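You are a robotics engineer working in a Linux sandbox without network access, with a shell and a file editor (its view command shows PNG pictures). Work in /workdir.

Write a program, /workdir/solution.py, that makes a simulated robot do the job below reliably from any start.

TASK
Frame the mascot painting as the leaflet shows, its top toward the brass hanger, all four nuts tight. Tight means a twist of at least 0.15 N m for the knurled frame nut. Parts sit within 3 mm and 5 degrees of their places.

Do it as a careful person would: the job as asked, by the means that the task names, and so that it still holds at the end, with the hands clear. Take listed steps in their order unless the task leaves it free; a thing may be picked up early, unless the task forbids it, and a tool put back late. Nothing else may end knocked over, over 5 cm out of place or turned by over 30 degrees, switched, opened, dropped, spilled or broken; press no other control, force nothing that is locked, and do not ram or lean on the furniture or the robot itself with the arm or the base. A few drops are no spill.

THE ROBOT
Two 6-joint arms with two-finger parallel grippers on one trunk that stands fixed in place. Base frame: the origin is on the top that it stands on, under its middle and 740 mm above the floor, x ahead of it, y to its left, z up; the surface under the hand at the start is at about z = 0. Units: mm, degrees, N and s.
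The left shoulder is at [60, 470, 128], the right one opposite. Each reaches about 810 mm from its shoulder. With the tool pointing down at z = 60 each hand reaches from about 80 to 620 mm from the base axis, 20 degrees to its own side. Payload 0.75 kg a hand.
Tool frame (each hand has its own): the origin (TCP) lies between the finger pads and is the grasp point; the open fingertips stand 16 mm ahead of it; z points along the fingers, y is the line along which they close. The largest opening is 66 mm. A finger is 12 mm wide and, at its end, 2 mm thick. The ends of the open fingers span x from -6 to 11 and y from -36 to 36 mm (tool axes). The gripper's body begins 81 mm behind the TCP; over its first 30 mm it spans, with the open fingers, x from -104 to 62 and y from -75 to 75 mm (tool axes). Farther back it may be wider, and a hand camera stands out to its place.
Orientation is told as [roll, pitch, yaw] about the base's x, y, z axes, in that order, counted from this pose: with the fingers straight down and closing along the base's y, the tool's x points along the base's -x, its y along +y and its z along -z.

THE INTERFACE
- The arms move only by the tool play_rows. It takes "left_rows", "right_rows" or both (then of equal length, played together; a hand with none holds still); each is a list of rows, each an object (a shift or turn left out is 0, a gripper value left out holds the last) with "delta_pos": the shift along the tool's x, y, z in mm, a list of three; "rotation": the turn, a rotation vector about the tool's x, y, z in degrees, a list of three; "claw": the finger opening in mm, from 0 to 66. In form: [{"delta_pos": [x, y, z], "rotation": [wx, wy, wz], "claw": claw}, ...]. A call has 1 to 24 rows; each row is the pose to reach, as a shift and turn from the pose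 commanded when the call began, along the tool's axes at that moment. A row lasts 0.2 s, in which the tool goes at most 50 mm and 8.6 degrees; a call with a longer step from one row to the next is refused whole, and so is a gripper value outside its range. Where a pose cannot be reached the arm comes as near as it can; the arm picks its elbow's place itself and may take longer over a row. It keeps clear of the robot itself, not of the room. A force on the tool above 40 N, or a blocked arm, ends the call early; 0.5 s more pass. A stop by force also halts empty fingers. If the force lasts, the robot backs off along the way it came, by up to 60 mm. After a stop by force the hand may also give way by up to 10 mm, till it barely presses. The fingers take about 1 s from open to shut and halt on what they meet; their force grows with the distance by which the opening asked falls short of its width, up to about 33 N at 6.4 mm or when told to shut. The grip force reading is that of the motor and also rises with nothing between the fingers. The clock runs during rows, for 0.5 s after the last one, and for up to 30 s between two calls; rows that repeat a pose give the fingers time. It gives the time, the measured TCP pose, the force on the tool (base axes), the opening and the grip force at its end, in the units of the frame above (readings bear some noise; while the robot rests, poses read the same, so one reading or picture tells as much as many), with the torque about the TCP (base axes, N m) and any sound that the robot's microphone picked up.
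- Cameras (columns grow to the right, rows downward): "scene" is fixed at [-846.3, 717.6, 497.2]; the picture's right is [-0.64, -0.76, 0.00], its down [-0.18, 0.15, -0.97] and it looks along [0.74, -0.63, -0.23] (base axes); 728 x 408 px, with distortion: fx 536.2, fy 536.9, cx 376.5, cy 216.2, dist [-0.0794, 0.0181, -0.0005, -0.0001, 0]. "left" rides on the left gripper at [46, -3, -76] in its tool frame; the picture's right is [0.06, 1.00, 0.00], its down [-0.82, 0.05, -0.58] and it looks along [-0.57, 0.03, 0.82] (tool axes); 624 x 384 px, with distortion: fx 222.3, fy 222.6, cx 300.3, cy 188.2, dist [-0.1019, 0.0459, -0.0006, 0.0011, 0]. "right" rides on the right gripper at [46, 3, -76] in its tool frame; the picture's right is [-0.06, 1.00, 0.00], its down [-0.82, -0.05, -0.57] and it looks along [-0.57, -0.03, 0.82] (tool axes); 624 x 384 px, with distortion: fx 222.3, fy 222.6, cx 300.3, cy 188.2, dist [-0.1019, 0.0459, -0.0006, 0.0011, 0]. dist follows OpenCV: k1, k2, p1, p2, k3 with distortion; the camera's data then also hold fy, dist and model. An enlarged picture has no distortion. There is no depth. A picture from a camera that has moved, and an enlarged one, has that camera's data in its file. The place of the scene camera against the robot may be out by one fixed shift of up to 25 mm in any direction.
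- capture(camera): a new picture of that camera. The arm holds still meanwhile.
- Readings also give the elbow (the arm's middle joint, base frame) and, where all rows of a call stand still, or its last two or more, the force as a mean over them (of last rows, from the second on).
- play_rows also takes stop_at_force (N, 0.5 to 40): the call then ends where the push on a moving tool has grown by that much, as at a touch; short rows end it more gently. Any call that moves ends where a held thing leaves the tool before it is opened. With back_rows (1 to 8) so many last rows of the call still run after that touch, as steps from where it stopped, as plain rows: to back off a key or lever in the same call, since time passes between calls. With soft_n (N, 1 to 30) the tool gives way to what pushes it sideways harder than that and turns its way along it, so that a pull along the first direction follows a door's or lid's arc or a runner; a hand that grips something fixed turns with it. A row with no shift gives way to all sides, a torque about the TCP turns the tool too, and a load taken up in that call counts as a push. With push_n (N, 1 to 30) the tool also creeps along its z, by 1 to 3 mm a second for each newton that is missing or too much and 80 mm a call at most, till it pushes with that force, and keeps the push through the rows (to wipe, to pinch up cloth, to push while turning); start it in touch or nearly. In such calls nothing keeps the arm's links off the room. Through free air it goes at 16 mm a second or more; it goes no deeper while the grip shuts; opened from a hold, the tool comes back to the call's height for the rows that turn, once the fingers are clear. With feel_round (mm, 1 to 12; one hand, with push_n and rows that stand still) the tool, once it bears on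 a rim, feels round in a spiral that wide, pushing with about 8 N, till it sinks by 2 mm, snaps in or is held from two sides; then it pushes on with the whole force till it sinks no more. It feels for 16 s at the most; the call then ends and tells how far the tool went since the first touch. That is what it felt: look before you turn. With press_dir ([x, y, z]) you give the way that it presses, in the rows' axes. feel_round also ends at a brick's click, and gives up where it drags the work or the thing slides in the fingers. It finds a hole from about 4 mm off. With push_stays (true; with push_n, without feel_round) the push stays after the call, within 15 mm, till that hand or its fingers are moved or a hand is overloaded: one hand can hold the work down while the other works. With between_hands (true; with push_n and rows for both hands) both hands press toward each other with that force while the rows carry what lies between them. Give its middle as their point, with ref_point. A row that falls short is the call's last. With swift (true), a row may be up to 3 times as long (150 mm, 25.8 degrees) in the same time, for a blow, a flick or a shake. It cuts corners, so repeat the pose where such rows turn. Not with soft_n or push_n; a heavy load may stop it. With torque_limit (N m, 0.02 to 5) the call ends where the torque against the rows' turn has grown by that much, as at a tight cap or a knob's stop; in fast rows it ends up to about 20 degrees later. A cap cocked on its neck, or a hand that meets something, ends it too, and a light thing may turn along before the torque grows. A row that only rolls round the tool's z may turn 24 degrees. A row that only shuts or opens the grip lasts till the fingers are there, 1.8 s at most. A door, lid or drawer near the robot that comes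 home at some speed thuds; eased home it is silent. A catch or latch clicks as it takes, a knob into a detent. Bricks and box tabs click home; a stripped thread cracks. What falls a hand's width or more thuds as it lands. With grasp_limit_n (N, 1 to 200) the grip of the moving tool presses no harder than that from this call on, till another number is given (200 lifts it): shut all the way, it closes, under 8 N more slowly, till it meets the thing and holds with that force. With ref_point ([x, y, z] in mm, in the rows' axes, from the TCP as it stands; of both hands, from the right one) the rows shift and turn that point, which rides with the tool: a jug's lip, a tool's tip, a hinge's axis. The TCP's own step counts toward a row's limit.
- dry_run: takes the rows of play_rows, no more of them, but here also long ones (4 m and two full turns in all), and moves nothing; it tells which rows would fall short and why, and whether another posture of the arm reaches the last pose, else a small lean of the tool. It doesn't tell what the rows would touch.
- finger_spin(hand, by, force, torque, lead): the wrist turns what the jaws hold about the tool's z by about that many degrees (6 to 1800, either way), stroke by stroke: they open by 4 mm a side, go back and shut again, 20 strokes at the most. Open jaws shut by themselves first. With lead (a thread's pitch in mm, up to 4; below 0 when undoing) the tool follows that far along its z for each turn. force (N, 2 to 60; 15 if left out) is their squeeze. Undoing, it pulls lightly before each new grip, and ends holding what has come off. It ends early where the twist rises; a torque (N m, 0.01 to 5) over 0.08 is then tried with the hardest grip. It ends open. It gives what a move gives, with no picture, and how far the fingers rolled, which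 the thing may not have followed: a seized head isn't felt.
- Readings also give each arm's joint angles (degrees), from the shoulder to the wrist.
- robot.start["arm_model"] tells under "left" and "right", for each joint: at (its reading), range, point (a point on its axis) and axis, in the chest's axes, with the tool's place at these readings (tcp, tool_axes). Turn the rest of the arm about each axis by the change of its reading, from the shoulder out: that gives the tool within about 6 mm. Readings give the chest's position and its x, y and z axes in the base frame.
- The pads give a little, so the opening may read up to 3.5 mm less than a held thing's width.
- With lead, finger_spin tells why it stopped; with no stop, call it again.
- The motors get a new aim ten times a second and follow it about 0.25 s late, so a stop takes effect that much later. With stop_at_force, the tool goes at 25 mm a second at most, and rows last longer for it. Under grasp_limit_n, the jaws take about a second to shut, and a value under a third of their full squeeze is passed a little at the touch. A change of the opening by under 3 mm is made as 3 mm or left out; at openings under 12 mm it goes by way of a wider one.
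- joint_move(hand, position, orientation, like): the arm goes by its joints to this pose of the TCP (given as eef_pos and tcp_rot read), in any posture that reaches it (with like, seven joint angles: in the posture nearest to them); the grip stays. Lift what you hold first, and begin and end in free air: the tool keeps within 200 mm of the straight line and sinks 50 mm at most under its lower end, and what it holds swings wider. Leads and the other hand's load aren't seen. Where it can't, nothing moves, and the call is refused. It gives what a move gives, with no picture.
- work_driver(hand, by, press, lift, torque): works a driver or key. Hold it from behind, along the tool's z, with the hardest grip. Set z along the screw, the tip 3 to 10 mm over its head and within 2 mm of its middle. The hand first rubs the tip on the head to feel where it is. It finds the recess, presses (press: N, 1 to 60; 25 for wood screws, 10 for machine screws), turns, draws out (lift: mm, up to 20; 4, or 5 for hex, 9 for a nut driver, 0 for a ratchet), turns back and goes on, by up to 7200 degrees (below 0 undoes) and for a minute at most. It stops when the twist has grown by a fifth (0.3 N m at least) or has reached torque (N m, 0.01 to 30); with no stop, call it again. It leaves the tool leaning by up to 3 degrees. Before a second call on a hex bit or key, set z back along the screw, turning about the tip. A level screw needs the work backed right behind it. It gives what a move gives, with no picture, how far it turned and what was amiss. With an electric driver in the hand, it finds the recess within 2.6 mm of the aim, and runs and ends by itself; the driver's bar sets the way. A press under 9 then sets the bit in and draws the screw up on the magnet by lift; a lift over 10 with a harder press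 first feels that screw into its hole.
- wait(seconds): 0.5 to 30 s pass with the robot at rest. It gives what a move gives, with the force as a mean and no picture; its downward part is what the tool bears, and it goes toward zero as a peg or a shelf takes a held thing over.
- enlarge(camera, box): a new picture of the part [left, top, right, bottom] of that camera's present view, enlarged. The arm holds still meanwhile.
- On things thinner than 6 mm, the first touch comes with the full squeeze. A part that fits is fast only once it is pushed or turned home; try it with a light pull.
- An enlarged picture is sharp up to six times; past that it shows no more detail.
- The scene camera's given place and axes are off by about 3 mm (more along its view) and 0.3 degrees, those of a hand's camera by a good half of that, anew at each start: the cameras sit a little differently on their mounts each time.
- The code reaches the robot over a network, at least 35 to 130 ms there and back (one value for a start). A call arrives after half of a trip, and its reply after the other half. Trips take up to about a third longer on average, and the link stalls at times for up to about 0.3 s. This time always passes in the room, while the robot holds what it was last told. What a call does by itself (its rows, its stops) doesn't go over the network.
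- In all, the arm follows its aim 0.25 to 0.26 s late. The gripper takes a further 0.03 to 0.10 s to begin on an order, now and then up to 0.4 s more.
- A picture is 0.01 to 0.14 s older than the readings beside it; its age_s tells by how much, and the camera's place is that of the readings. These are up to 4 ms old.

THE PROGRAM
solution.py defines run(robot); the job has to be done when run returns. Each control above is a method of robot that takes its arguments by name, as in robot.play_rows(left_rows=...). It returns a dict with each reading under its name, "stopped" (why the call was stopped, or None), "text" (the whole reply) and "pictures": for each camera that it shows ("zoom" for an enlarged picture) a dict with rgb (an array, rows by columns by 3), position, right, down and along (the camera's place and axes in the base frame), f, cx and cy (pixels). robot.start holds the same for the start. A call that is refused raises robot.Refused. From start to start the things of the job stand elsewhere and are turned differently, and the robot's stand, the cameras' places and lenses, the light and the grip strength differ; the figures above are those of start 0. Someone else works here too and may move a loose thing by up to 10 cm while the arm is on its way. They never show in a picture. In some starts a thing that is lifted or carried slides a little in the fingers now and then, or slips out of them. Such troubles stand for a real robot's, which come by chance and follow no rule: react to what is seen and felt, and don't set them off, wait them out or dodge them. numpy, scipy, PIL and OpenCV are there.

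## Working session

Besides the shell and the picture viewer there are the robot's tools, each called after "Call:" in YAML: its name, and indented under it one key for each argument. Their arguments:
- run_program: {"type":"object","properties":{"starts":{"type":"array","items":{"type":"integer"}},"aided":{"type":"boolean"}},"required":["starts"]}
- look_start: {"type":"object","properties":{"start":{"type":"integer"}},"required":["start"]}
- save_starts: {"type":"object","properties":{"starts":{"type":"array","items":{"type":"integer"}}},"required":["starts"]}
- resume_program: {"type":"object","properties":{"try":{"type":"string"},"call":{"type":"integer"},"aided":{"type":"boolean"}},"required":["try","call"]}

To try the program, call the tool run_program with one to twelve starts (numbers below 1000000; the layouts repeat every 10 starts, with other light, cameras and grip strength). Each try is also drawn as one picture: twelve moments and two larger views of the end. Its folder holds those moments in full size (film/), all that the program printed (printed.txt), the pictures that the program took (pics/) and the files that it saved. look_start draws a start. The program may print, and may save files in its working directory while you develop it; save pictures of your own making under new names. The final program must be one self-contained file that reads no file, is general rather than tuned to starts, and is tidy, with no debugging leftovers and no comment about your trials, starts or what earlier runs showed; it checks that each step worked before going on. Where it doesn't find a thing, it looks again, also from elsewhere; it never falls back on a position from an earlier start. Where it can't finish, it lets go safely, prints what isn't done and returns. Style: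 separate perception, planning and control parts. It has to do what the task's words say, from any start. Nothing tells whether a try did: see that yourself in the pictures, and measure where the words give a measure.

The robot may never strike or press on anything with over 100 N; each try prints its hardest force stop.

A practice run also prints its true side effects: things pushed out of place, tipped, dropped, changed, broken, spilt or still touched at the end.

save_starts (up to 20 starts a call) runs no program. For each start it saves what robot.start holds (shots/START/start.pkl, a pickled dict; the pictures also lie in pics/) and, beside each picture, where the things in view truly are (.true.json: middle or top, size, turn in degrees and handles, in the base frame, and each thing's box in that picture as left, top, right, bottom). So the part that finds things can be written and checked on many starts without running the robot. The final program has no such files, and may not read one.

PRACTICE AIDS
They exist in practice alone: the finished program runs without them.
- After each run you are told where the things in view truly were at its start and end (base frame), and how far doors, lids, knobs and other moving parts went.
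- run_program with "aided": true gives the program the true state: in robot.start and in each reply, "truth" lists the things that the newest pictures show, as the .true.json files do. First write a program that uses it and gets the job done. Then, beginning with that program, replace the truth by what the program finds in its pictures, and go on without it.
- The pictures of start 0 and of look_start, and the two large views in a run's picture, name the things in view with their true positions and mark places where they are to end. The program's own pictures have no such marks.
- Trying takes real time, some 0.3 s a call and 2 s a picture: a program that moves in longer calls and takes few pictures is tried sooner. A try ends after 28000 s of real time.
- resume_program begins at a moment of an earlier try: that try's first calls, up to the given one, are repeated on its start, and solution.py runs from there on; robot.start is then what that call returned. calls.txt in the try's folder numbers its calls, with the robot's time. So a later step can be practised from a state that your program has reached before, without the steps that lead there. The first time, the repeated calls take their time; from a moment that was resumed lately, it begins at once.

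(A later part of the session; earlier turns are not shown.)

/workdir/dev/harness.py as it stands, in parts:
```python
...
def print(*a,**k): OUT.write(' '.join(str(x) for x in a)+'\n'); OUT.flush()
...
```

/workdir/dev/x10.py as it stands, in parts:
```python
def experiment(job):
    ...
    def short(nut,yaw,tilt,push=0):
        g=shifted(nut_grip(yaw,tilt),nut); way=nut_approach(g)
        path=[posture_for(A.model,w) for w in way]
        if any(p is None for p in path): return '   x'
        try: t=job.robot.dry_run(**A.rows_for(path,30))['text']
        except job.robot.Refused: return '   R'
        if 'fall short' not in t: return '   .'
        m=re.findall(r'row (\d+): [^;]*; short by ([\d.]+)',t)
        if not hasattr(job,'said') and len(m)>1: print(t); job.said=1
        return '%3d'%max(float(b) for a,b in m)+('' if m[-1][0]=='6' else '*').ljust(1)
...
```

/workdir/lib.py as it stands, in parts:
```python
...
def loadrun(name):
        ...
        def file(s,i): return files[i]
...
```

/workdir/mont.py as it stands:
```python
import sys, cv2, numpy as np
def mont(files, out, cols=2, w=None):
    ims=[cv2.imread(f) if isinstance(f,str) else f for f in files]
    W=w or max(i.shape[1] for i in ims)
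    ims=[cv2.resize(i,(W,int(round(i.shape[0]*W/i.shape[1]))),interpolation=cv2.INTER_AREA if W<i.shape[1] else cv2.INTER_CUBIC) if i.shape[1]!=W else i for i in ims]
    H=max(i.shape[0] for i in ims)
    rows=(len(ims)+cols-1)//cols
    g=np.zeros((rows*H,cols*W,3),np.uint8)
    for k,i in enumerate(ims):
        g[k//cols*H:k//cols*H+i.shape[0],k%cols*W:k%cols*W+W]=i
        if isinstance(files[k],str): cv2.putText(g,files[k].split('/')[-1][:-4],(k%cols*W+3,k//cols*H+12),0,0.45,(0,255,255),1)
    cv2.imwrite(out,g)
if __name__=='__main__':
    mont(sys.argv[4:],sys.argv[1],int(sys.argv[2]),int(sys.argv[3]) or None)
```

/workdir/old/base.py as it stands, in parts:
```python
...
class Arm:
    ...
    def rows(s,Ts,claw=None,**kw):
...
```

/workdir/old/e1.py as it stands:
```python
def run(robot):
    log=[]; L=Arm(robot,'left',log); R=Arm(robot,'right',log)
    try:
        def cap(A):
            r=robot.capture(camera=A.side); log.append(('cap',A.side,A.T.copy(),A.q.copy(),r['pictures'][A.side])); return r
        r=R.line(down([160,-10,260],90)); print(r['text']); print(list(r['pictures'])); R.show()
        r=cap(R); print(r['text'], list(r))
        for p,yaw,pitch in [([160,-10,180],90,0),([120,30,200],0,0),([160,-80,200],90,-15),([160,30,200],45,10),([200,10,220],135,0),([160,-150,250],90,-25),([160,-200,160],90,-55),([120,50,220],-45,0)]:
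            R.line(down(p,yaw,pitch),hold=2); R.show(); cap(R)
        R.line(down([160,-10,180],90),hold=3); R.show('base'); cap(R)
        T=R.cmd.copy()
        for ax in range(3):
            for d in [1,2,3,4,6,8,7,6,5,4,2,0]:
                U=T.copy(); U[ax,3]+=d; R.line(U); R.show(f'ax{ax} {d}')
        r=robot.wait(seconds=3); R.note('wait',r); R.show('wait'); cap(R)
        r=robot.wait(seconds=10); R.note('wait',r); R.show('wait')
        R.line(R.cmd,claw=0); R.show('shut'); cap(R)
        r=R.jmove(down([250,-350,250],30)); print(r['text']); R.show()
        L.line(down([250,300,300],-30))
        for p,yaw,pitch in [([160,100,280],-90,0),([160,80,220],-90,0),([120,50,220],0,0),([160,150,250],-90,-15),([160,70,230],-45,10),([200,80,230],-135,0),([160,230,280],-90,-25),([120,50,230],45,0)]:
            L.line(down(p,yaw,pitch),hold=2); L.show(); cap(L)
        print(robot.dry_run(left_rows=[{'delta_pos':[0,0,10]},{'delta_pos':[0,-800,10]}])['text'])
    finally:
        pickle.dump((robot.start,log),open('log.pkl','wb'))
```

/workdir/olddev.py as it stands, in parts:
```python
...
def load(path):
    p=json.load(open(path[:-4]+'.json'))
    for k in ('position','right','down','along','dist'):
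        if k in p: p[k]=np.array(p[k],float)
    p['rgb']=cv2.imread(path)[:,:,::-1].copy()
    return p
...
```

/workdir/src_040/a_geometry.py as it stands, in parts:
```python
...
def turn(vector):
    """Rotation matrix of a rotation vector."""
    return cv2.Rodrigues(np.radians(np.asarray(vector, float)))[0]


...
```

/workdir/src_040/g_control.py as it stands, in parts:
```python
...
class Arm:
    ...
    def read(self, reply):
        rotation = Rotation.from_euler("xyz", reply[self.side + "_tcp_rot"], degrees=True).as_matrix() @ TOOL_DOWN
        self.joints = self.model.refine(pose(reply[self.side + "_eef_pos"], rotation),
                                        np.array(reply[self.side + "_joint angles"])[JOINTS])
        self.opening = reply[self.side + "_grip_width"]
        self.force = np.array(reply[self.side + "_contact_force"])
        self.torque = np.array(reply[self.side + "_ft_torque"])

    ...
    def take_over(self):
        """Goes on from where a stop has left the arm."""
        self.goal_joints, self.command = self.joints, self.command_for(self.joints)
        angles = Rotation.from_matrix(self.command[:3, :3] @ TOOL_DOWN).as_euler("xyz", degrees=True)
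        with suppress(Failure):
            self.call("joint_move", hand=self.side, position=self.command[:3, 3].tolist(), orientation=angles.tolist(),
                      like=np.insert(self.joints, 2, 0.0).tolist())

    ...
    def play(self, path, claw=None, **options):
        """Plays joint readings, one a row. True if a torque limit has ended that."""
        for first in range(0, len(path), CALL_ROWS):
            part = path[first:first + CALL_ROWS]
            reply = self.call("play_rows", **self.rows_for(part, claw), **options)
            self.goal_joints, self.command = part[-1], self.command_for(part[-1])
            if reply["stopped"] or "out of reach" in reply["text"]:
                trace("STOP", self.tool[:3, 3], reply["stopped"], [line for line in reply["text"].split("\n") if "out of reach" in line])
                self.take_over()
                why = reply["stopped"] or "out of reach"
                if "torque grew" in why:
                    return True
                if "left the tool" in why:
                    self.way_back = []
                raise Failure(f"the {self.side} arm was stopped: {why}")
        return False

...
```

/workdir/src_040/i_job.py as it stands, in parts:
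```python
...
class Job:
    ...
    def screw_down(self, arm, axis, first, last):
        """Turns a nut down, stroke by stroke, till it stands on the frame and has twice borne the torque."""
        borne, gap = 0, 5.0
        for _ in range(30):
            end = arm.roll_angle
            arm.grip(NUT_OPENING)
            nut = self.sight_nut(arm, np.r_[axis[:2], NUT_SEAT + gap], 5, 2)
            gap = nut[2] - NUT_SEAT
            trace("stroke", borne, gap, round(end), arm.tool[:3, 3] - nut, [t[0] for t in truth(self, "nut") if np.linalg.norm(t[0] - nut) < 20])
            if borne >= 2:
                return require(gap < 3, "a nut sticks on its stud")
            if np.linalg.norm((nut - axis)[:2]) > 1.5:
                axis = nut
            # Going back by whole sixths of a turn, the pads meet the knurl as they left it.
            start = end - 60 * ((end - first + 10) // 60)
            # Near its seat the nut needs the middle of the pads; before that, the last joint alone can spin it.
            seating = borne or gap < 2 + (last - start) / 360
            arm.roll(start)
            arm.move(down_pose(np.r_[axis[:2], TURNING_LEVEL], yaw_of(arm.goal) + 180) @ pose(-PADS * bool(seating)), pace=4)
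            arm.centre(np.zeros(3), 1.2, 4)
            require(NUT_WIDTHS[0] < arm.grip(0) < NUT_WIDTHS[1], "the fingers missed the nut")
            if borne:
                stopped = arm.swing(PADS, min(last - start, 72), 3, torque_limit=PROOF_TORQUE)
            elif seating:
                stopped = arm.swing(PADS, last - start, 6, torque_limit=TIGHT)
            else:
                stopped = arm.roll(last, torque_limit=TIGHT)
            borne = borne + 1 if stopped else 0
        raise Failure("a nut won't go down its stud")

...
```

```bash
cd /workdir && cat src/c_parts.py src/f_plan.py
```

```text
# ======================================================================================
# The parts
# ======================================================================================
# A part's frame has its origin in its middle, x toward its top, y to its left, z out of its face.

HALF = np.array([80.0, 100.0])
HOLES = rectangle((66.0, 86.0))
HOLE_RADIUS, STUD_RADIUS = 4.0, 3.0
PANEL_MIDDLE, PANEL_TOP, STUD_TOP = 46.0, 52.0, 81.0
RISER_HALF = (68.0, 88.0)
NUT_RADIUS, NUT_FACE, NUT_BORE, NUT_HEIGHT = 10.85, 10.0, 3.3, 13.0
NUT_WIDTHS = (17.5, 23.0)
STAND_HALF, STAND_FLOOR, STAND_TOP = 70.0, 6.0, 26.0
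SLOTS = (-48.0, 0.0, 48.0)
RAIL_FROM, RAIL_TO = 2.2, 10.2


class Plate:
    """A flat part: its thickness, its colour class, and half the size of its window or picture."""

    def __init__(self, name, thickness, colour, window=None, picture=None):
        self.name, self.thickness, self.colour = name, thickness, colour
        self.window, self.picture = window, picture


PANEL = Plate("back panel", 12.0, "panel")
PAINTING = Plate("painting", 3.0, "pale", picture=(49.5, 67.0))
MOUNT = Plate("mount", 2.5, "pale", window=(44.0, 60.0))
PANE = Plate("pane", 3.0, None)
FRAME = Plate("frame", 12.0, "red", window=(52.0, 72.0))
SHEETS = (PAINTING, MOUNT, PANE)
LAYERS = SHEETS + (FRAME,)


def seat_height(part):
    """Height of a layer's underside in the finished stack."""
    return PANEL_TOP + sum(layer.thickness for layer in LAYERS[:LAYERS.index(part)])


def face_height(part):
    return PANEL_TOP if part is PANEL else seat_height(part) + part.thickness


def seat_of(panel, part):
    """Pose of a layer in the finished stack."""
    return levelled(panel, seat_height(part) + part.thickness / 2)


FRAME_BAR = HALF[1] - FRAME.window[1]
STACK_TOP = face_height(FRAME)
NUT_SEAT = STACK_TOP + NUT_HEIGHT / 2
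STUD_TOPS = HOLES + (STUD_TOP - PANEL_MIDDLE) * UP


def in_slot(slot):
    """Pose of a sheet in the stand, whose x runs along the slots."""
    return tool_pose([0, slot, STAND_FLOOR + HALF[0]], -Y_AXIS, UP)


# ======================================================================================
# Planning
# ======================================================================================

WRIST_LENGTH = 200.0
FINGERTIPS = np.array([0, 0, 16.0])
PADS = np.array([2.5, 0, 0])
# Grips, as the tool's pose in the part's frame.
TOP_GRIP = tool_pose([HALF[0] - 12, 0, 0], -X_AXIS, Y_AXIS)
SIDE_GRIP = tool_pose([0, 12 - HALF[1], 0], Y_AXIS, -X_AXIS)
FRAME_GRIPS = [flat_pose([0, 0, 0], bar) @ down_pose([along, FRAME_BAR / 2 - HALF[0 if bar % 180 else 1], 11], flip)
               for along, flip, bar in product((0, -30, 30), (0, 180), (0, 90, -90, 180))]
FRAME_GRIP = FRAME_GRIPS[0]
FRAME_OPENING, NUT_OPENING = 46.0, 30.0
FRAME_SHAPE = np.vstack([rectangle(HALF), rectangle_edges(HALF, 14).middle, rectangle_edges(FRAME.window, 14).middle])
# Height of the tool while it turns a nut: the fingertips stay just off the frame.
TURNING_LEVEL = STACK_TOP + 2.5 + FINGERTIPS[2]
# Where the tool stands, counted from a stud's top, so that its camera sees the stud past a held nut.
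STUD_SIGHT = pose([-17, 0, -40])
# Pose of a sheet while it goes from the left hand to the right one.
MEETING = tool_pose([200, 0, 305], -X_AXIS, [0, 1, 1])
# Poses, counted from the table under the panel, from which the hands look at it for calibration.
RIGHT_SIGHTS = [down_pose([-30, -20, 230]), down_pose([0, -60, 180], 90), down_pose([40, -30, 220], 170),
                down_pose([0, -190, 250], 90, -25), tool_pose([-20, -130, 190], [0, 1, -0.6], -X_AXIS),
                tool_pose([-30, -130, 140], [0, 1, -0.15], -X_AXIS), tool_pose([-10, -130, 230], [0, 1, -0.9], -X_AXIS)]
LEFT_SIGHTS = [down_pose([-30, 30, 240]), down_pose([0, 50, 230], -90), down_pose([40, 30, 230], -170),
               down_pose([50, 130, 290], -115, -20), tool_pose([0, 110, 286], [0, -1, -2], -X_AXIS)]


def straight_path(model, joints, goals, shift, angle):
    """Joint readings along straight lines through the goals, in steps of at most `shift` and `angle`;
    None where the arm can't follow."""
    path, first = [], model.true_pose(joints)
    for last in goals:
        way, swing = last[:3, 3] - first[:3, 3], turn_of(last[:3, :3] @ first[:3, :3].T)
        count = int(np.ceil(max(np.linalg.norm(way) / shift, np.linalg.norm(swing) / angle, 1e-3)))
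        for part in np.arange(1, count + 1) / count:
            reached = model.joints_for(pose(first[:3, 3] + part * way, turn(part * swing) @ first[:3, :3]), joints)
            if reached is None or np.abs(reached - joints).max() > 45:
                return None
            joints = reached
            path.append(joints)
        first = last
    return path


def joint_path(model, first, last, shift, angle):
    """Joint readings on a straight line between two postures, in steps that the tool can make in a row."""
    fine = [model.read_pose(joints) for joints in np.linspace(first, last, 13)]
    steps = np.array([step_between(a, b) for a, b in zip(fine, fine[1:])])
    count = 12 * max(np.linalg.norm(steps[:, :3], axis=1).max() / shift, np.linalg.norm(steps[:, 3:], axis=1).max() / angle)
    return list(np.linspace(first, last, int(count) + 2)[1:])


def free_path(model, first, last, shift, angle):
    """The same, but swinging wide where the hand would come close to the robot's mast."""
    def clearance(path):
        return Room().clearance([model.true_pose(joints) for joints in path], NUT_OPENING)

    def wide(joints):
        tool = model.true_pose(joints)
        goal = shifted(tool, max(190 - tool[0, 3], 0) * X_AXIS + 20 * UP)
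        return [joints] + (straight_path(model, joints, [goal], shift, angle) or [])

    direct = joint_path(model, first, last, shift, angle)
    if clearance(direct) > min(25, clearance([first, last]) - 1):
        return direct
    out, back = wide(first), wide(last)
    return max(direct, out + joint_path(model, out[-1], back[-1], shift, angle) + back[::-1], key=clearance)


def posture_for(model, goal):
    """Joint readings for a tool that points more or less down, or None."""
    reach = carry(goal, [0, 0, -WRIST_LENGTH]) - model.points[1]
    swing = np.degrees(np.arctan2(reach[1], reach[0]) - np.arctan2(-model.axes[1][0], model.axes[1][1]))
    seed = np.array([(model.rest[0] + swing * model.axes[0][2] + 180) % 360 - 180, 10, 100, 0, 70, 0])
    tool, _, axes = model.chain(seed)
    seed[5] = np.degrees(np.arctan2(np.cross(tool[:3, 0], goal[:3, 0]) @ axes[5], tool[:3, 0] @ goal[:3, 0]))
    found = model.solve(goal, seed)
    return None if found is None else model.joints_for(goal, (found + 180) % 360 - 180)


def upright_posture(model, place):
    """Joint readings for a tool that points straight down, with its camera on the arm's own side."""
    joints = posture_for(model, down_pose(place, -90 * np.sign(model.points[0, 1])))
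    require(joints is not None, f"{np.round(place)} is out of reach")
    return joints


def reaches_well(model, place):
    """Whether an upright tool gets to a place with the elbow still well bent."""
    with suppress(Failure):
        return upright_posture(model, place)[2] > 25
    return False


def hand_pieces(opening):
    """Points all over each convex piece of the hand, in the tool's frame: fingers, rail, camera, housing and wrist."""
    finger = []
    for z in (16, 8, 0, -10, -20, -32, -45, -55, -70):
        wide = np.interp(z, [-70, -55, -45, 16], [20, 28, 28, 6])
        thick = np.interp(z, [-45, -24, 16], [27, 21, 2])
        finger.append(PADS + lattice([-wide, 0, wide], opening / 2 + np.array([0, thick]), z))
    return [np.vstack(finger), np.vstack(finger) * [1, -1, 1],
            lattice([-22, 0, 22], np.linspace(-75, 75, 9), [-76, -101]), lattice([45, 62], [-12, 12], [-74, -90]),
            lattice([-104, -85, -65, -45], [-25, 0, 25], [-95, -118, -140]),
            lattice([-32, 0, 32], [-32, 0, 32], [-130, -160, -190, -225])]


class Room:
    """Obstacles: upright boxes and rods. The robot's own mast and the feet of its arms are always there."""

    def __init__(self, table=None):
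        self.table, self.boxes = table, []
        self.rods = [([0, 0, 0], [0, 0, 35], 47), ([0, 0, 35], [0, 0, 90], 35), ([0, 0, 100], [-75, 0, 600], 22)]
        for y in (-470, 470):
            self.rods.append(([60, y, 0], [60, y, 110], 62))
            for yaw in (0, 45, 90, 135):
                self.add_box(flat_pose([60, y, 0], yaw), (102, 43), 0, 14)

    def add_box(self, frame, half, low, high):
        self.boxes.append((inverse(flat_pose(np.r_[frame[:2, 3], (low + high) / 2], yaw_of(frame))), np.r_[half, (high - low) / 2]))

    def add_frame(self, frame, low, high):
        for sign, axis in product((-1, 1), np.eye(2)):
            half = np.where(axis, FRAME_BAR / 2, HALF)
            self.add_box(frame @ pose(np.r_[sign * (HALF - half), 0]), half, low, high)

    def add_panel(self, panel, top):
        """The panel on its riser, with its hanger, its studs and a rim as high as the stack."""
        bottom = PANEL_TOP - PANEL.thickness
        self.add_box(panel, RISER_HALF, 0, PANEL_TOP)
        self.add_box(panel @ pose([HALF[0] + 14, 0, 0]), (14, 14), bottom, PANEL_TOP)
        self.add_frame(panel, bottom, top)
        for stud in carry(panel, STUD_TOPS):
            self.rods.append((stud - 8 * UP, stud - 2 * UP, NUT_RADIUS))

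    def add_nuts(self, places):
        for place in places:
            self.rods.append((place - UP, place + UP, NUT_RADIUS + 1))

    def gaps(self, points):
        """How far each point is from the nearest obstacle; below 0 inside one."""
        gaps = [] if self.table is None else [self.table.gaps(points)]
        for frame, half in self.boxes:
            beyond = np.abs(carry(frame, points)) - half
            gaps.append(np.linalg.norm(np.maximum(beyond, 0), axis=-1) + np.minimum(beyond.max(-1), 0))
        for first, last, radius in self.rods:
            way, offset = np.subtract(last, first), points - np.asarray(first)
            gaps.append(np.linalg.norm(offset - np.clip(offset @ way / (way @ way), 0, 1)[..., None] * way, axis=-1) - radius)
        return np.min(gaps, axis=0)

    def clearance(self, tools, opening):
        hand = np.vstack(hand_pieces(opening))
        return self.gaps(np.vstack([carry(tool, hand) for tool in tools])).min()


def backed(tool, distance):
    """The tool drawn back along its own axis."""
    return tool @ pose([0, 0, -distance])


def over_studs(panel, part, gap, tilt):
    """Pose of a layer whose holes on the left are `gap` above the studs' tops, its right side raised by `tilt`."""
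    far = HOLES[:, 1].max()
    return panel @ pose([0, far, STUD_TOP - PANEL_MIDDLE + gap], turn([-tilt, 0, 0])) @ pose([0, -far, part.thickness / 2])


def beside_studs(panel, part):
    """Pose of a layer that waits above the panel, with the two studs on the left in sight."""
    return over_studs(panel, part, 14, 2) @ pose([0, -45, 0])


def stud_misses(panel, part, layer):
    """Where the lower mouth of each hole of a layer is, counted from the top of its stud."""
    return carry(inverse(panel) @ layer, HOLES - part.thickness / 2 * UP) - STUD_TOPS


def rail_lane(panel):
    """The patch of table that the hand's rail comes down on when it lays a sheet, as an obstacle."""
    return panel @ pose([0, SIDE_GRIP[1, 3] - 88, 0]), (28, 19), 0, 20


def in_lane(panel, points):
    lane, half = rail_lane(panel)[:2]
    return (np.abs(carry(inverse(lane), points))[..., :2] < half).all(-1).any()


def frame_approach(grip):
    return [backed(grip, height) for height in (130, 60, 30, 0)]


def has_room(model, room, grip):
    """Whether the hand can come down on a bar of the frame."""
    return (np.linalg.norm((grip[:3, 3] - model.points[0])[:2]) > 175 and room.clearance(frame_approach(grip), FRAME_OPENING) > 4
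            and posture_for(model, grip) is not None)


def can_lift(model, room, frame, margin):
    """Whether the lying frame can be taken by its right bar and lifted past the panel."""
    return (room.gaps(carry(levelled(frame, PANEL_MIDDLE), FRAME_SHAPE)).min() > 8 + margin
            and all(has_room(model, room, shifted(frame, offset) @ FRAME_GRIP) for offset in circle(margin, 4)))


def can_slide(room, frame, goal):
    points = np.linspace(carry(frame, FRAME_SHAPE), carry(goal, FRAME_SHAPE), 10)
    return room.gaps(points).min() > min(room.gaps(points[0]).min() - 1, 4)


def frame_shifts(model, room, frame, lane):
    """Yields a grip in the lying frame and a pose to slide it to, from which it can be lifted.
    If it has to leave a lane, any other free place will do after those."""
    fenced = deepcopy(room)
    if lane:
        fenced.add_box(*lane)
    goals = [flat_pose(place, yaw) for yaw in (yaw_of(frame), 0, 10)
             for place in free_places(fenced, carry(flat_pose([0, 0, 0], yaw), FRAME_SHAPE), frame[:3, 3], 8)[:200]]
    goals.sort(key=lambda goal: np.linalg.norm(step_between(frame, goal)))
    goals = [goal for goal in goals if can_slide(room, frame, goal)] or goals
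    grips = [grip for grip in FRAME_GRIPS if has_room(model, room, frame @ grip)]
    for goal in chain((goal for goal in goals if can_lift(model, room, goal, 6)), goals if lane else []):
        yield from islice(((grip, goal) for grip in grips if has_room(model, room, goal @ grip)), 3)


def stack_shifts(panel, nut):
    """Yields a grip on the seated frame and a short way, square to that bar, that takes the stack away from a nut."""
    for distance, grip in product((20, 30), FRAME_GRIPS[:2]):
        tool = shifted(seat_of(panel, FRAME), 2.5 * UP) @ grip
        yield tool, distance * tool[:3, 1] * np.sign(tool[:3, 1] @ (panel[:3, 3] - nut))


def nut_grip(yaw, tilt, depth=6.0):
    """The tool, counted from the middle of a standing nut, with its pads on the knurl and its
    fingertips just off the ground, `depth` beyond the nut's axis."""
    height = 1.5 + 6 * (np.cos(np.radians(tilt)) + abs(np.sin(np.radians(tilt)))) - NUT_HEIGHT / 2
    return backed(down_pose(height * UP, yaw, tilt), FINGERTIPS[2] - depth) @ pose(-PADS)


def nut_approach(grip):
    """The way down to a grip on a nut."""
    back = backed(grip, 70)
    return [shifted(back, max(150 - back[2, 3], 35) * UP), shifted(back, 30 * UP), back, backed(grip, 30), backed(grip, 12), grip]


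def nut_grips(model, room, nut):
    """Yields grips with which the hand can get at a nut, the upright and roomy ones first."""
    body, options = np.vstack(hand_pieces(NUT_OPENING)[2:]), []
    for tilt, yaw in product((0, 20, -20, 33, -35, 43, -46, -56), range(-180, 180, 10)):
        way = nut_approach(shifted(nut_grip(yaw, tilt), nut))
        gap = room.clearance(way, NUT_OPENING)
        if gap > 1 and carry(way[-1], body)[:, 2].min() > 5:
            options.append((min(gap, 9) - (4 + abs(tilt) / 25 if tilt else 0) - abs(yaw) / 180, way))
    for _, way in sorted(options, key=lambda option: -option[0]):
        joints = posture_for(model, way[0])
        if joints is not None and abs(joints[5]) < 160 and straight_path(model, joints, way[2:], 40, 10):
            yield shifted(way[-1], -nut)


def free_places(room, shape, near, margin):
    """Places at which the points of `shape` lie clear of all obstacles, the nearest first."""
    offsets = lattice(np.arange(-240, 241, 8), np.arange(-240, 241, 8), 0)
    places = near + offsets[np.argsort(np.linalg.norm(offsets, axis=1))]
    return places[room.gaps(places[:, None] + shape).min(1) > margin]


def roll_range(model, joints):
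    """The widest stretch over which the last joint can turn with the hand clear of the robot's mast."""
    room, runs = Room(), [[]]
    for roll in range(-170, 171, 10):
        if room.clearance([model.true_pose(model.rolled(joints, roll))], NUT_OPENING) > 2:
            runs[-1].append(roll)
        else:
            runs.append([])
    run = max(runs, key=len)[1:-1]
    require(len(run) > 7, "there is no room to turn a nut")
    return run[0], run[-1]
```

```bash
cd /workdir && cat lib.py | head -40; cat summ.sh last.sh; grep -n "tight3" runs/040_start8/out.txt; awk '/CHECKPOINT tight3/{f=1} f' runs/040_start8/out.txt | cut -c1-200 | head -50; ls runs/040_start8 runs/040_start8/film
```

```text
import glob, pickle, sys, time
for f in sorted(glob.glob('/workdir/src/[a-h]_*.py')): exec(compile(open(f).read(),f,'exec'))
from mont import mont
np.set_printoptions(suppress=True,linewidth=220,precision=2)
def draw(view,model,frame,s=2,im=None,col=(0,0,255)):
    if im is None:
        im=np.clip(view.rgb[:,:,::-1]*(0.6+0.4*view.clear[...,None]),0,255).astype(np.uint8); im=cv2.resize(im,None,fx=s,fy=s,interpolation=cv2.INTER_CUBIC)
    if model:
      for e,_ in model(carry(inverse(frame),view.eye)):
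        for p in view.project(carry(frame,e.middle)):
            if np.abs(p).max()<3000: cv2.circle(im,tuple(np.round(((p+.5)*s-.5)*8).astype(int).tolist()),8,col,-1,cv2.LINE_AA,3)
    return im
def mkview(model,pic,q,hue=TABLE_HUE,opening=66):
    j=model.solve(camera_pose(pic)@inverse(model.read_mount),q)
    if j is None: j=q
    v=View(pic,model.true_pose(j)@model.mount(),hue,model.mount(),opening); v.joints=j; return v

def loadrun(name):
    d=glob.glob('/workdir/runs/'+name+'*')[0]
    st,log,views=pickle.load(open(d+'/log.pkl','rb'))
    files=[f for f in sorted(glob.glob(d+'/pics/*.png'),key=lambda f:int(f.split('/')[-1].split('_')[0])) if '/000_' not in f and 'scene' not in f]
    files=files[len(files)-len(views):]
    class Views:
        meta=views; dir=d
        def __len__(s): return len(views)
        def file(s,i): return files[i]
        def __getitem__(s,i):
            m=views[i]; p=dict(m['meta']); p['rgb']=cv2.imread(files[i])[:,:,::-1]
            v=View(p,m['camera'],m['hue'],m['mount'],m['opening']); v.joints=m['joints']; v.tool=m['camera']@inverse(m['mount']); v.side=m['side']; return v
    assert len(files)==len(views),(len(files),len(views))
    return st,log,Views()
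def dataset(s):
    st,log,truth=pickle.load(open(f'/workdir/runs/008_start{s}/log.pkl','rb')); caps=[e for e in log if e[0]=='cap']
    _,err,P,hue=pickle.load(open('/workdir/cal10.pkl','rb'))[s]
    M={k:ArmModel(st,k) for k in ('left','right')}
    for k in M: M[k].errors=err[k]
    return (lambda i: mkview(M[caps[i][1]],caps[i][4],caps[i][3],hue[caps[i][1]])),P,M
def masks(v):
    im=np.zeros(v.rgb.shape,np.uint8)+np.uint8([90,0,90])
    for n,c in (('table',(0,120,0)),('dark',(0,0,0)),('pale',(255,255,255)),('wood',(60,140,200)),('red',(0,0,255)),('brass',(0,255,255))): im[v.mask(n)>0]=c
for d in $(ls -d runs/$1*); do echo "${d#runs/}: $(grep -a 'CHECKPOINT' $d/out.txt | tail -1 | cut -d' ' -f2) $(grep -a 'Failure\|Error\|Refused\|DONE\|^END' $d/out.txt | grep -av '^ ' | cut -c1-110 | tr '\n' ' ')"; grep -a '^RETRY' $d/out.txt | sed 's/stopped in row [0-9]* (\w* hand): //' | cut -c7-125 | uniq -c; done
D=${1:+$(ls -d runs/$1* | tail -1)}; D=${D:-$(ls -d runs/* | tail -1)}; echo $D; grep -v '^\s*$' $D/out.txt | cut -c1-${W:-200} | sed 's/  */ /g' | tail -n ${N:-100}
229:CHECKPOINT tight3 call 685 t 1142.3 views 172
CHECKPOINT tight3 call 685 t 1142.3 views 172
locate 173 0.79 0.81 [ 0.74  0.73 -2.88] [-0.72 -1.09  0.04 -0.18  0.11 -0.08] [166.28  56.13] [([170.0, 54.0, 61.0], -93.0)]
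on stack [0, 1, 2] [] [[86.0, -28.0, 79.0], [218.0, -34.0, 79.0], [226.0, 138.0, 79.0]]
nut 177 0.7 60 [ 74.  -34.4   6.5] [ 2.03  1.6  -0.01]
nut 178 0.2 56 [387.3 -37.7   6.5] [ 9.34 -5.66  0.  ]
shift panel [149.5  -29.72] [ 0.66 19.99  0.  ]
at frame r t1173 p [148.3 -30.8  79.7] dp [-1.2 -1.1 -0.3] dq [ 0.08 -0.14  0.28  0.1  -0.02 -0.13] F [-1.1 -5.2 -2. ] M [ 0.05 -0.02  0.04] w 45.6
locate 180 0.78 0.8 [ 2.64 19.58 -0.33] [-0.57 -1.29  0.04 -0.21  0.04  0.15] [169.01  74.45] [([173.0, 73.0, 61.0], -93.0)]
nut 184 0.77 60 [ 73.8 -34.5   6.5] [-0.17 -0.46 -0.  ]
pick right [ 73.83 -34.46   6.5 ] -70.0 -56.0
nut 185 0.53 60 [ 73.9 -34.    6.7] [0.04 0.46 0.16]
RETRY fasten the nut isn't where it should be
locate 187 0.82 0.79 [0.13 0.67 0.03] [-0.56 -1.04 -0.21 -0.14  0.01 -0.09] [168.59  74.2 ] [([173.0, 73.0, 61.0], -93.0)]
on stack [0, 1, 2] [] [[89.0, -9.0, 79.0], [221.0, -16.0, 79.0], [229.0, 156.0, 79.0]]
nut 191 0.92 60 [ 74.1 -34.2   6.5] [ 0.06 -0.24  0.  ]
pick right [ 74.06 -34.24   6.5 ] -70.0 -46.0
nut 192 0.65 60 [ 74.2 -35.3   6.8] [ 0.13 -1.11  0.29]
nut 193 0.63 60 [ 74.2 -35.4   6.9] [ 0.01 -0.04  0.44]
STOP [ 83.   -56.83  33.24] stopped in row 4 (right hand): the force on the tool passed its limit at 52 N (the readings are from after the stop); the commanded pose is now the measured one []
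RETRY fasten the right arm was stopped: stopped in row 4 (right hand): the force on the tool passed its limit at 52 N (the readings are from after the stop); the commanded pose is now the measured one
locate 195 0.79 0.8 [1.51 2.33 0.09] [-0.98 -1.72  0.49 -0.23 -0.16  0.06] [169.1   74.72] [([173.0, 73.0, 61.0], -93.0)]
on stack [0, 1] [] [[89.0, -9.0, 79.0], [221.0, -16.0, 79.0], [229.0, 156.0, 79.0]]
nut 199 0.73 60 [ 73.9 -34.5   6.5] [-0.13 -0.53 -0.01]
pick right [ 73.87 -34.53   6.5 ] 110.0 43.0
nut 200 0.88 60 [ 75.2 -34.3   7.5] [1.29 0.23 1.02]
nut 201 0.95 60 [ 75.4 -34.4   7.4] [ 0.22 -0.1   0.88]
STOP [ 85.25 -60.82  36.74] stopped in row 3 (right hand): the force on the tool passed its limit at 66 N (the readings are from after the stop); the commanded pose is now the measured one []
RETRY fasten the right arm was stopped: stopped in row 3 (right hand): the force on the tool passed its limit at 66 N (the readings are from after the stop); the commanded pose is now the measured one
locate 203 0.81 0.78 [ 0.73  0.44 -0.02] [-0.71 -1.06 -0.11 -0.14  0.12 -0.07] [168.98  74.49] [([173.0, 73.0, 61.0], -93.0)]
on stack [0, 1, 2] [] [[89.0, -9.0, 79.0], [221.0, -16.0, 79.0], [229.0, 156.0, 79.0]]
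nut 207 0.82 60 [ 74.1 -34.2   6.5] [ 0.13 -0.19 -0.  ]
pick right [ 74.13 -34.19   6.5 ] -60.0 -56.0
nut 208 0.6 60 [ 74.4 -35.4   7. ] [ 0.24 -1.16  0.54]
nut 209 0.58 60 [ 71.7 -30.6   5.9] [-2.66  4.74 -0.64]
STOP [ 89.52 -59.47  32.27] stopped in row 4 (right hand): the force on the tool passed its limit at 55 N (the readings are from after the stop); the commanded pose is now the measured one []
RETRY fasten the right arm was stopped: stopped in row 4 (right hand): the force on the tool passed its limit at 55 N (the readings are from after the stop); the commanded pose is now the measured one
locate 211 0.84 0.79 [0.55 0.65 0.06] [-0.7  -1.15 -0.2  -0.18  0.04 -0.12] [168.86  74.  ] [([173.0, 73.0, 61.0], -93.0)]
on stack [0, 1, 2] [] [[89.0, -9.0, 79.0], [221.0, -16.0, 79.0], [229.0, 156.0, 79.0]]
nut 215 0.9 60 [ 74.  -34.3   6.5] [-0.04 -0.29  0.  ]
shift panel [151.61 -11.98] [ 0.75 19.99  0.  ]
at frame r t1365 p [150.6 -11.3  80.9] dp [-1.   0.7  0.9] dq [-0.08  0.11 -0.36  0.54  0.37 -0.3 ] F [-1.3 -1.4 -0.8] M [ 0.03 -0.03  0.01] w 45.5
locate 217 0.8 0.79 [ 2.6  17.92  0.05] [-0.9  -0.84 -0.21 -0.08  0.09 -0.16] [171.15  90.97] [([175.0, 90.0, 61.0], -93.0)]
nut 221 0.98 60 [ 74.  -34.2   6.5] [ 1.98 -0.17  0.  ]
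pick right [ 73.98 -34.17   6.5 ] 120.0 33.0
nut 222 0.98 60 [ 75.1 -34.4   7.7] [ 1.09 -0.19  1.25]
STOP [ 88.43 -59.54  49.58] stopped in row 3 (right hand): the force on the tool passed its limit at 40 N (the readings are from after the stop); the commanded pose is now the measured one []
RETRY fasten the right arm was stopped: stopped in row 3 (right hand): the force on the tool passed its limit at 40 N (the readings are from after the stop); the commanded pose is now the measured one
locate 224 0.79 0.76 [ 1.01  2.19 -0.13] [-0.8  -1.42  0.45 -0.17  0.07  0.28] [171.37  91.63] [([175.0, 90.0, 61.0], -93.0)]
on stack [0, 1] [] [[91.0, 8.0, 79.0], [223.0, 1.0, 79.0], [232.0, 173.0, 79.0]]
nut 228 0.78 60 [ 73.9 -34.4   6.5] [ 1.86 -0.45 -0.  ]
runs/040_start8:
calls.txt
ck_cal.pkl
ck_framed.pkl
ck_mount.pkl
ck_painting.pkl
ck_pane.pkl
ck_tight1.pkl
ck_tight2.pkl
ck_tight3.pkl
film
film.png
log.pkl
out.txt
pics
printed.txt
solution.py

runs/040_start8/film:
00_0s.png
01_51s.png
02_98s.png
03_144s.png
04_228s.png
05_356s.png
06_545s.png
07_715s.png
08_883s.png
09_1035s.png
10_1280s.png
11_1499s.png
```

```bash
cd /workdir && cat mont.py && cat > t1.py <<'E'
exec(open('lib.py').read())
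st,log,V=loadrun('040_start8')
ims=[cv2.imread(V.file(i)) for i in (219,220,222,201)]
cv2.imwrite('t.png',np.vstack([np.hstack(ims[:2]),np.hstack(ims[2:])]))
for i,(n,kw,r) in enumerate(log):
    if isinstance(r,dict) and r.get('stopped') and 'force' in r['stopped']:
        print(i,r['right_eef_pos'],r['right_tcp_rot'],r['right_contact_force'],r['right_ft_torque'],r['right_joint angles'],r['right_elbow']); print('   ',[l for l in r['text'].split('\n') if 'sound' in l or 'hear' in l])
E
python3 t1.py
```

```text
import sys, cv2, numpy as np
def mont(files, out, cols=2, w=None):
    ims=[cv2.imread(f) if isinstance(f,str) else f for f in files]
    W=w or max(i.shape[1] for i in ims)
    ims=[cv2.resize(i,(W,int(round(i.shape[0]*W/i.shape[1]))),interpolation=cv2.INTER_AREA if W<i.shape[1] else cv2.INTER_CUBIC) if i.shape[1]!=W else i for i in ims]
    H=max(i.shape[0] for i in ims)
    rows=(len(ims)+cols-1)//cols
    g=np.zeros((rows*H,cols*W,3),np.uint8)
    for k,i in enumerate(ims):
        g[k//cols*H:k//cols*H+i.shape[0],k%cols*W:k%cols*W+W]=i
        if isinstance(files[k],str): cv2.putText(g,files[k].split('/')[-1][:-4],(k%cols*W+3,k//cols*H+12),0,0.45,(0,255,255),1)
    cv2.imwrite(out,g)
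if __name__=='__main__':
    mont(sys.argv[4:],sys.argv[1],int(sys.argv[2]),int(sys.argv[3]) or None)
777 [83.6, -56.9, 31.6] [-2.3, -46.0, 113.9] [0.1, -4.6, 3.4] [-0.05, -0.08, -0.19] [75.0, 10.2, 0.0, 133.7, 98.7, 25.1, -128.4] [88.9, -362.0, 412.9]
    []
809 [85.8, -61.3, 34.7] [1.8, 43.1, -66.6] [-0.7, 0.4, -1.7] [0.0, -0.05, -0.03] [75.2, 8.7, 0.0, 132.9, 87.6, 23.5, 63.0] [86.9, -369.0, 416.0]
    []
839 [90.3, -59.9, 31.3] [-4.7, -56.5, 125.9] [0.0, -3.3, 0.7] [0.08, -0.1, -0.05] [66.7, 15.7, 0.0, 134.1, 102.7, 43.6, -147.1] [115.0, -343.1, 401.0]
    []
903 [90.2, -62.0, 46.3] [0.7, 32.5, -56.8] [-0.6, -4.4, 3.9] [0.14, -0.07, -0.05] [74.7, 8.9, 0.0, 123.0, 45.8, 33.4, 95.9] [88.0, -369.2, 414.9]
    []
926 [101.1, -63.8, 44.4] [2.3, 43.0, -45.5] [0.3, -4.6, 3.4] [0.13, -0.1, -0.08] [66.7, 12.6, 0.0, 123.8, 64.9, 43.0, 63.4] [109.1, -355.8, 408.0]
    []
951 [88.0, -58.9, 47.7] [-0.9, -34.6, 123.4] [-0.1, -4.5, 4.2] [0.14, -0.08, -0.1] [74.3, 9.0, 0.0, 123.6, 50.4, 33.0, -88.7] [88.0, -367.8, 415.1]
    []
978 [99.3, -61.6, 42.7] [-2.5, -45.9, 134.4] [-1.0, -3.0, -0.4] [0.08, -0.04, 0.04] [66.0, 13.6, 0.0, 124.6, 70.0, 43.8, -121.8] [112.0, -351.9, 406.1]
    []
```

View /workdir/t.png

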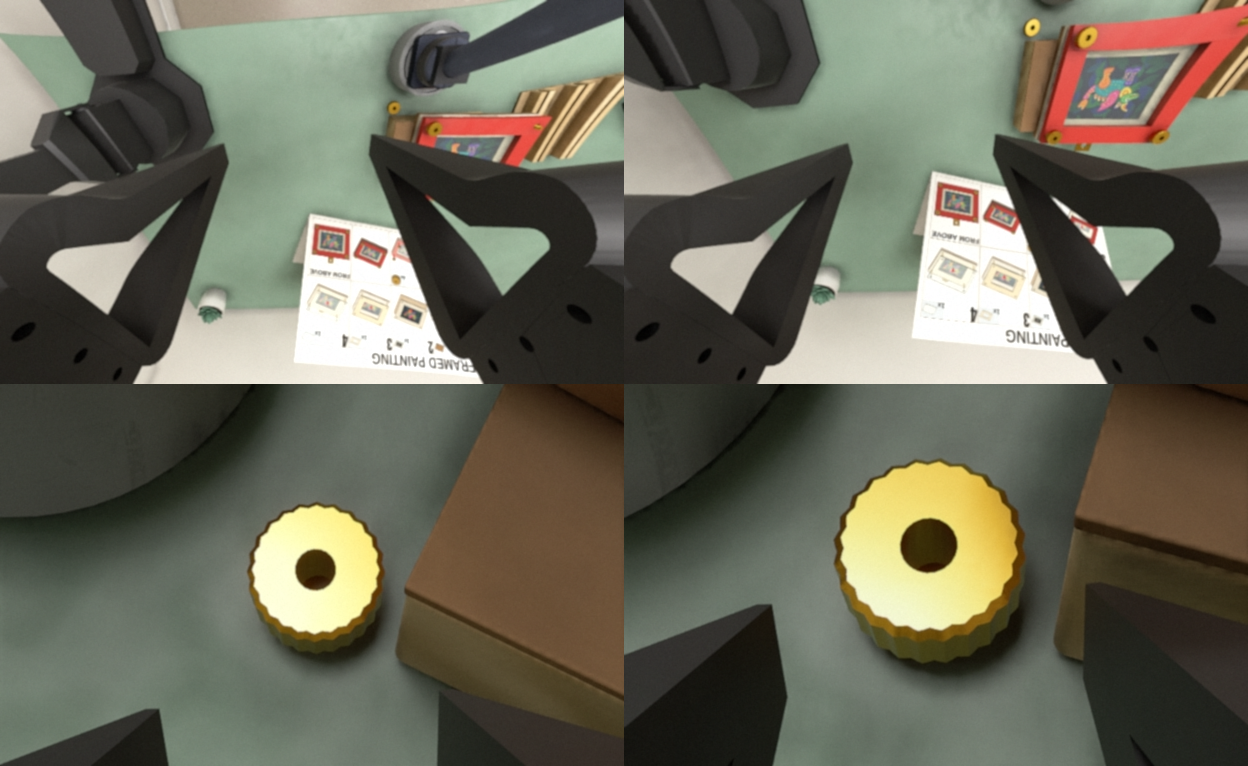

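```bash
cd /workdir && grep -n "RISER" src/*.py | cut -c1-160; cat > t2.py <<'E'
exec(open('lib.py').read())
import re
for s in range(10):
    st,log,views=pickle.load(open(f'runs/040_start{s}/log.pkl','rb'))
    out=[]
    for i,(n,kw,r) in enumerate(log):
        if n=='play_rows' and 'torque_limit' in kw and isinstance(r,dict):
            side='left' if 'left_rows' in kw else 'right'; rows=kw[side+'_rows']
            per=np.linalg.norm(rows[min(5,len(rows)-1)]['rotation'])/min(6,len(rows))
            if per>10: out.append('r' if not r['stopped'] else 'R!'); continue
            m=re.search(r'row (\d+)',r['stopped'] or '')
            kind='' if not r['stopped'] else ('T' if 'torque' in r['stopped'] else 'POP' if 'left the' in r['stopped'] else 'F')
            pr=log[i-1][2]
            out.append('[%d:%s%s %.2f>%.2f w%.1f>%.1f]'%(len(rows),kind,m.group(1) if m else '',pr[side+'_ft_torque'][2],r[side+'_ft_torque'][2],pr[side+'_grip_width'],r[side+'_grip_width']))
    if s in (1,2,4,9): print(s,' '.join(out).replace('r r r','rrr'))
E
python3 t2.py
```

```text
src/c_parts.py:10:RISER_HALF = (68.0, 88.0)
src/e_find.py:89:    view.hide(carry(panel, np.vstack([box(HALF + 2, -6, top - PANEL_MIDDLE + 1), rectangle(RISER_HALF, -PANEL_MIDDLE)])))
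src/f_plan.py:132:        self.add_box(panel, RISER_HALF, 0, PANEL_TOP)
1 rrr rrr rrr [24: -0.03>0.05 w19.5>19.5] [8: 0.05>-0.02 w19.5>19.5] [24: 0.02>0.06 w19.5>19.5] [8: 0.06>0.01 w19.5>19.7] [24:T3 -0.08>-0.25 w19.7>19.7] [24:T3 -0.01>-0.08 w19.5>19.7] rrr r r [24: 0.02>0.09 w21.0>21.0] [24: 0.09>0.04 w21.0>21.0] [4: 0.04>0.02 w21.0>21.0] [24: 0.00>0.18 w20.6>19.5] [24:POP23 0.18>0.00 w19.5>0.0] [24:T3 0.01>-0.20 w19.5>19.5] [24:T3 -0.11>-0.10 w19.5>19.5] rrr r r [24: -0.01>0.10 w20.6>19.5] [24: 0.10>0.10 w19.5>19.5] [4: 0.10>0.11 w19.5>19.5] [24: 0.02>0.12 w20.8>20.8] [24: 0.12>0.14 w20.8>19.7] [4: 0.14>0.11 w19.7>20.6] [24:T5 -0.02>-0.13 w21.0>19.7] [24:T16 0.03>-0.23 w19.7>19.7] rrr r [24: 0.00>0.05 w20.8>20.8] [24: 0.05>0.07 w20.8>20.6] [4: 0.07>0.03 w20.6>20.6] [24: -0.09>0.09 w21.0>21.0] [24: 0.09>0.11 w21.0>20.8] [4: 0.11>-0.05 w20.8>20.8] [24: -0.01>0.11 w19.5>19.5] [24:T8 0.11>-0.11 w19.5>19.7] [24:T3 -0.01>-0.07 w19.5>19.7]
2 rrr rrr r [24: -0.07>0.10 w19.8>19.8] [8: 0.10>0.07 w19.8>19.8] [24: 0.01>0.09 w19.5>19.5] [8: 0.09>0.11 w19.5>19.5] [24: 0.00>0.13 w19.8>19.8] [8: 0.13>0.10 w19.8>19.8] [24:T24 -0.10>-0.21 w19.5>19.5] [24:T4 -0.01>-0.13 w19.5>19.5] rrr r [24: -0.12>0.06 w20.7>20.7] [24: 0.06>0.05 w20.7>20.7] [4: 0.05>0.05 w20.7>20.7] [24: 0.05>0.10 w21.0>21.0] [24: 0.10>0.12 w21.0>21.0] [4: 0.12>-0.02 w21.0>21.0] [24: 0.04>0.16 w19.8>19.8] [24: 0.16>0.29 w19.8>20.4] [4: 0.29>0.07 w20.4>21.0] [24:T3 -0.02>-0.21 w20.4>19.8] [24:T3 -0.02>-0.10 w19.8>19.8] rrr r r [24: -0.04>0.05 w21.0>21.0] [24: 0.05>0.09 w21.0>21.0] [4: 0.09>0.05 w21.0>21.0] [24: 0.01>0.06 w20.4>19.5] [24:T6 0.06>-0.15 w19.5>19.5] [24: 0.08>0.25 w19.8>20.7] [1: 0.25>0.13 w20.7>20.7] [24: 0.10>0.30 w20.1>20.7] [24:POP24 0.30>-0.07 w20.7>0.0] [24:T5 -0.09>-0.28 w20.4>19.8] [24:T3 0.04>-0.11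 w19.5>19.5] rrr r [24: 0.00>0.13 w20.7>20.7] [24: 0.13>0.13 w20.7>20.4] [4: 0.13>0.04 w20.4>20.4] [24: 0.04>0.12 w21.0>21.0] [24: 0.12>0.10 w21.0>21.0] [4: 0.10>-0.02 w21.0>21.0] [24: 0.02>0.10 w19.5>19.5] [24:T7 0.10>-0.10 w19.5>19.5] [24:T3 -0.01>-0.16 w19.8>19.8]
4 rrr rrr rrr [24: 0.01>0.13 w19.6>19.6] [8: 0.13>0.02 w19.6>19.6] [24: -0.05>0.15 w19.6>19.6] [8: 0.15>0.13 w19.6>19.6] [24:T3 0.00>-0.41 w19.6>19.6] [24:T3 -0.01>-0.25 w19.6>19.6] rrr [24: -0.01>0.10 w19.2>19.2] [24: 0.10>0.08 w19.2>19.2] [4: 0.08>-0.02 w19.2>19.2] [24: 0.03>0.13 w20.7>20.7] [24: 0.13>0.16 w20.7>20.7] [4: 0.16>0.03 w20.7>20.7] [24: 0.04>0.12 w20.7>20.7] [24: 0.12>0.12 w20.7>20.4] [4: 0.12>0.08 w20.4>20.4] [24: 0.03>0.26 w19.6>19.6] [24:POP24 0.26>-0.06 w19.6>0.0] [24:T5 0.04>-0.29 w20.7>19.6] [24:T3 0.00>-0.26 w19.6>19.6] rrr r [24: -0.06>0.10 w20.0>19.6] [24: 0.10>0.13 w19.6>19.2] [4: 0.13>0.05 w19.2>19.2] [24: -0.11>0.12 w20.7>20.7] [24: 0.12>0.12 w20.7>20.7] [4: 0.12>-0.01 w20.7>20.7] [24: -0.02>0.14 w20.7>20.7] [24:T12 0.14>-0.22 w20.7>19.6] [24:T3 0.01>-0.17 w19.6>19.6] rrr [24: 0.01>0.13 w20.7>20.7] [24: 0.13>0.06 w20.7>20.7] [4: 0.06>0.08 w20.7>20.7] [24: 0.08>0.09 w20.7>20.7] [24: 0.09>0.09 w20.7>20.7] [4: 0.09>0.02 w20.7>20.7] [24: 0.03>0.07 w19.6>19.6] [24: 0.07>0.10 w19.6>19.6] [4: 0.10>0.02 w19.6>19.6] [24: 0.07>0.11 w20.7>20.7] [24:T13 0.11>-0.05 w20.7>19.6] [24:T6 -0.10>-0.18 w20.4>19.6]
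9 rrr rrr rrr [24: 0.00>0.08 w19.7>19.7] [8: 0.08>0.01 w19.7>19.7] [24: -0.04>0.17 w19.4>19.4] [8: 0.17>0.20 w19.4>20.4] [24:T8 0.03>-0.28 w20.7>19.7] [24:T7 -0.01>-0.11 w20.7>19.4] rrr r [24: -0.03>0.12 w20.7>20.7] [24: 0.12>0.09 w20.7>20.7] [4: 0.09>0.01 w20.7>20.7] [24: -0.12>0.13 w20.7>20.7] [24: 0.13>0.08 w20.7>20.7] [4: 0.08>0.06 w20.7>20.7] [24: -0.05>0.27 w19.7>19.7] [24:POP24 0.27>-0.06 w19.7>0.0] [24:T4 -0.01>-0.18 w20.7>19.7] [24:T3 0.01>-0.31 w19.7>19.7] rrr r [24: -0.08>0.08 w20.7>20.7] [24: 0.08>0.03 w20.7>20.7] [4: 0.03>0.12 w20.7>20.7] [24: -0.02>0.12 w20.7>20.7] [24: 0.12>0.10 w20.7>20.7] [4: 0.10>-0.01 w20.7>20.7] [24: -0.01>0.15 w19.7>19.7] [24:T7 0.15>-0.20 w19.7>19.7] [24:T3 0.04>-0.18 w19.4>19.4] rrr r r [24: 0.02>0.14 w20.7>20.7] [24: 0.14>0.14 w20.7>20.7] [4: 0.14>0.00 w20.7>20.7] [24: -0.01>0.11 w20.4>19.7] [24:T7 0.11>-0.14 w19.7>19.7] [24:T3 -0.03>-0.16 w19.7>19.7]
```

```bash
cd /workdir && cat > t2.py <<'E'
exec(open('lib.py').read())
import re
s=4
st,log,views=pickle.load(open(f'runs/040_start{s}/log.pkl','rb'))
idx=[i for i,(n,kw,r) in enumerate(log) if isinstance(r,dict) and r.get('stopped') and 'torque' in r['stopped']]
i=idx[0]
print(log[i][2]['stopped'])
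print([t for t in log[i][2].get('truth',[]) if 'nut' in t['name']][:1])
for j in range(i-3,idx[1]+6):
    n,kw,r=log[j]
    tr=[(t['centre'],t['yaw']) for t in r.get('truth') or [] if 'nut' in t['name'] and t['centre'][2]>70]
    print(j,n,r.get('time_s'),r.get('right_tcp_rot'),r.get('right_ft_torque'),r.get('right_grip_width'),bool(r.get('stopped')),tr)
E
python3 t2.py; cat runs/040_start4/printed.txt | cut -c1-400 | tail -20
```

```text
stopped in row 3 (right hand): the torque grew by the amount asked; the commanded pose is now the measured one
[{'name': 'knurled frame nut', 'centre': [94.0, -38.0, 79.0], 'size': [22.0, 22.0, 13.0], 'yaw': -9.0, 'tilt': 0, 'foot_top_z': [72.0, 85.0]}]
382 play_rows 619.6 [-1.2, -1.9, 108.6] [0.07, 0.0, -0.03] 29.6 False [([94.0, -38.0, 79.0], -4.0)]
383 play_rows 620.8 [-1.3, -2.0, 108.6] [-0.04, -0.01, -0.03] 29.6 False [([94.0, -38.0, 79.0], -4.0)]
384 play_rows 622.0 [-1.3, -2.2, 108.6] [-0.18, 0.05, 0.0] 19.6 False [([94.0, -38.0, 79.0], -4.0)]
385 play_rows 623.1 [-1.2, -2.1, 105.9] [0.11, 0.02, -0.41] 19.6 True [([94.0, -38.0, 79.0], -9.0)]
386 joint_move 624.0 [-1.2, -2.1, 106.1] [-0.17, 0.0, -0.01] 19.6 False [([94.0, -38.0, 79.0], -9.0)]
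387 play_rows 625.0 [-1.3, -2.3, 106.1] [-0.02, 0.03, 0.03] 29.6 False [([94.0, -38.0, 79.0], -9.0)]
388 enlarge None None None None False [([94.0, -38.0, 79.0], -9.0)]
389 play_rows 626.1 [-1.3, -2.3, 106.1] [-0.07, 0.07, 0.01] 29.6 False [([94.0, -38.0, 79.0], -9.0)]
390 play_rows 627.3 [-1.3, -2.1, 106.1] [0.09, 0.01, 0.01] 29.6 False [([94.0, -38.0, 79.0], -9.0)]
391 play_rows 628.5 [-1.3, -2.1, 106.1] [0.1, 0.01, 0.06] 29.6 False [([94.0, -38.0, 79.0], -9.0)]
392 play_rows 629.7 [-1.2, -2.1, 106.0] [0.14, -0.13, -0.01] 19.6 False [([94.0, -38.0, 79.0], -9.0)]
393 play_rows 631.0 [-1.1, -2.1, 102.7] [0.16, 0.07, -0.25] 19.6 True [([94.0, -38.0, 79.0], -10.0)]
394 joint_move 631.8 [-1.2, -2.1, 102.8] [-0.18, -0.02, -0.01] 19.6 False [([94.0, -38.0, 79.0], -10.0)]
395 play_rows 632.8 [-1.2, -2.3, 102.8] [-0.08, 0.01, 0.04] 30.3 False [([94.0, -38.0, 79.0], -10.0)]
396 enlarge None None None None False [([94.0, -38.0, 79.0], -10.0)]
397 play_rows 635.2 [-1.2, -2.3, 102.6] [-0.08, 0.04, 0.06] 30.3 False [([94.0, -38.0, 79.0], -10.0)]
398 play_rows 639.5 [2.0, -1.2, 1.6] [0.04, -0.04, 0.11] 65.5 False [([94.0, -38.0, 79.0], -10.0)]
```

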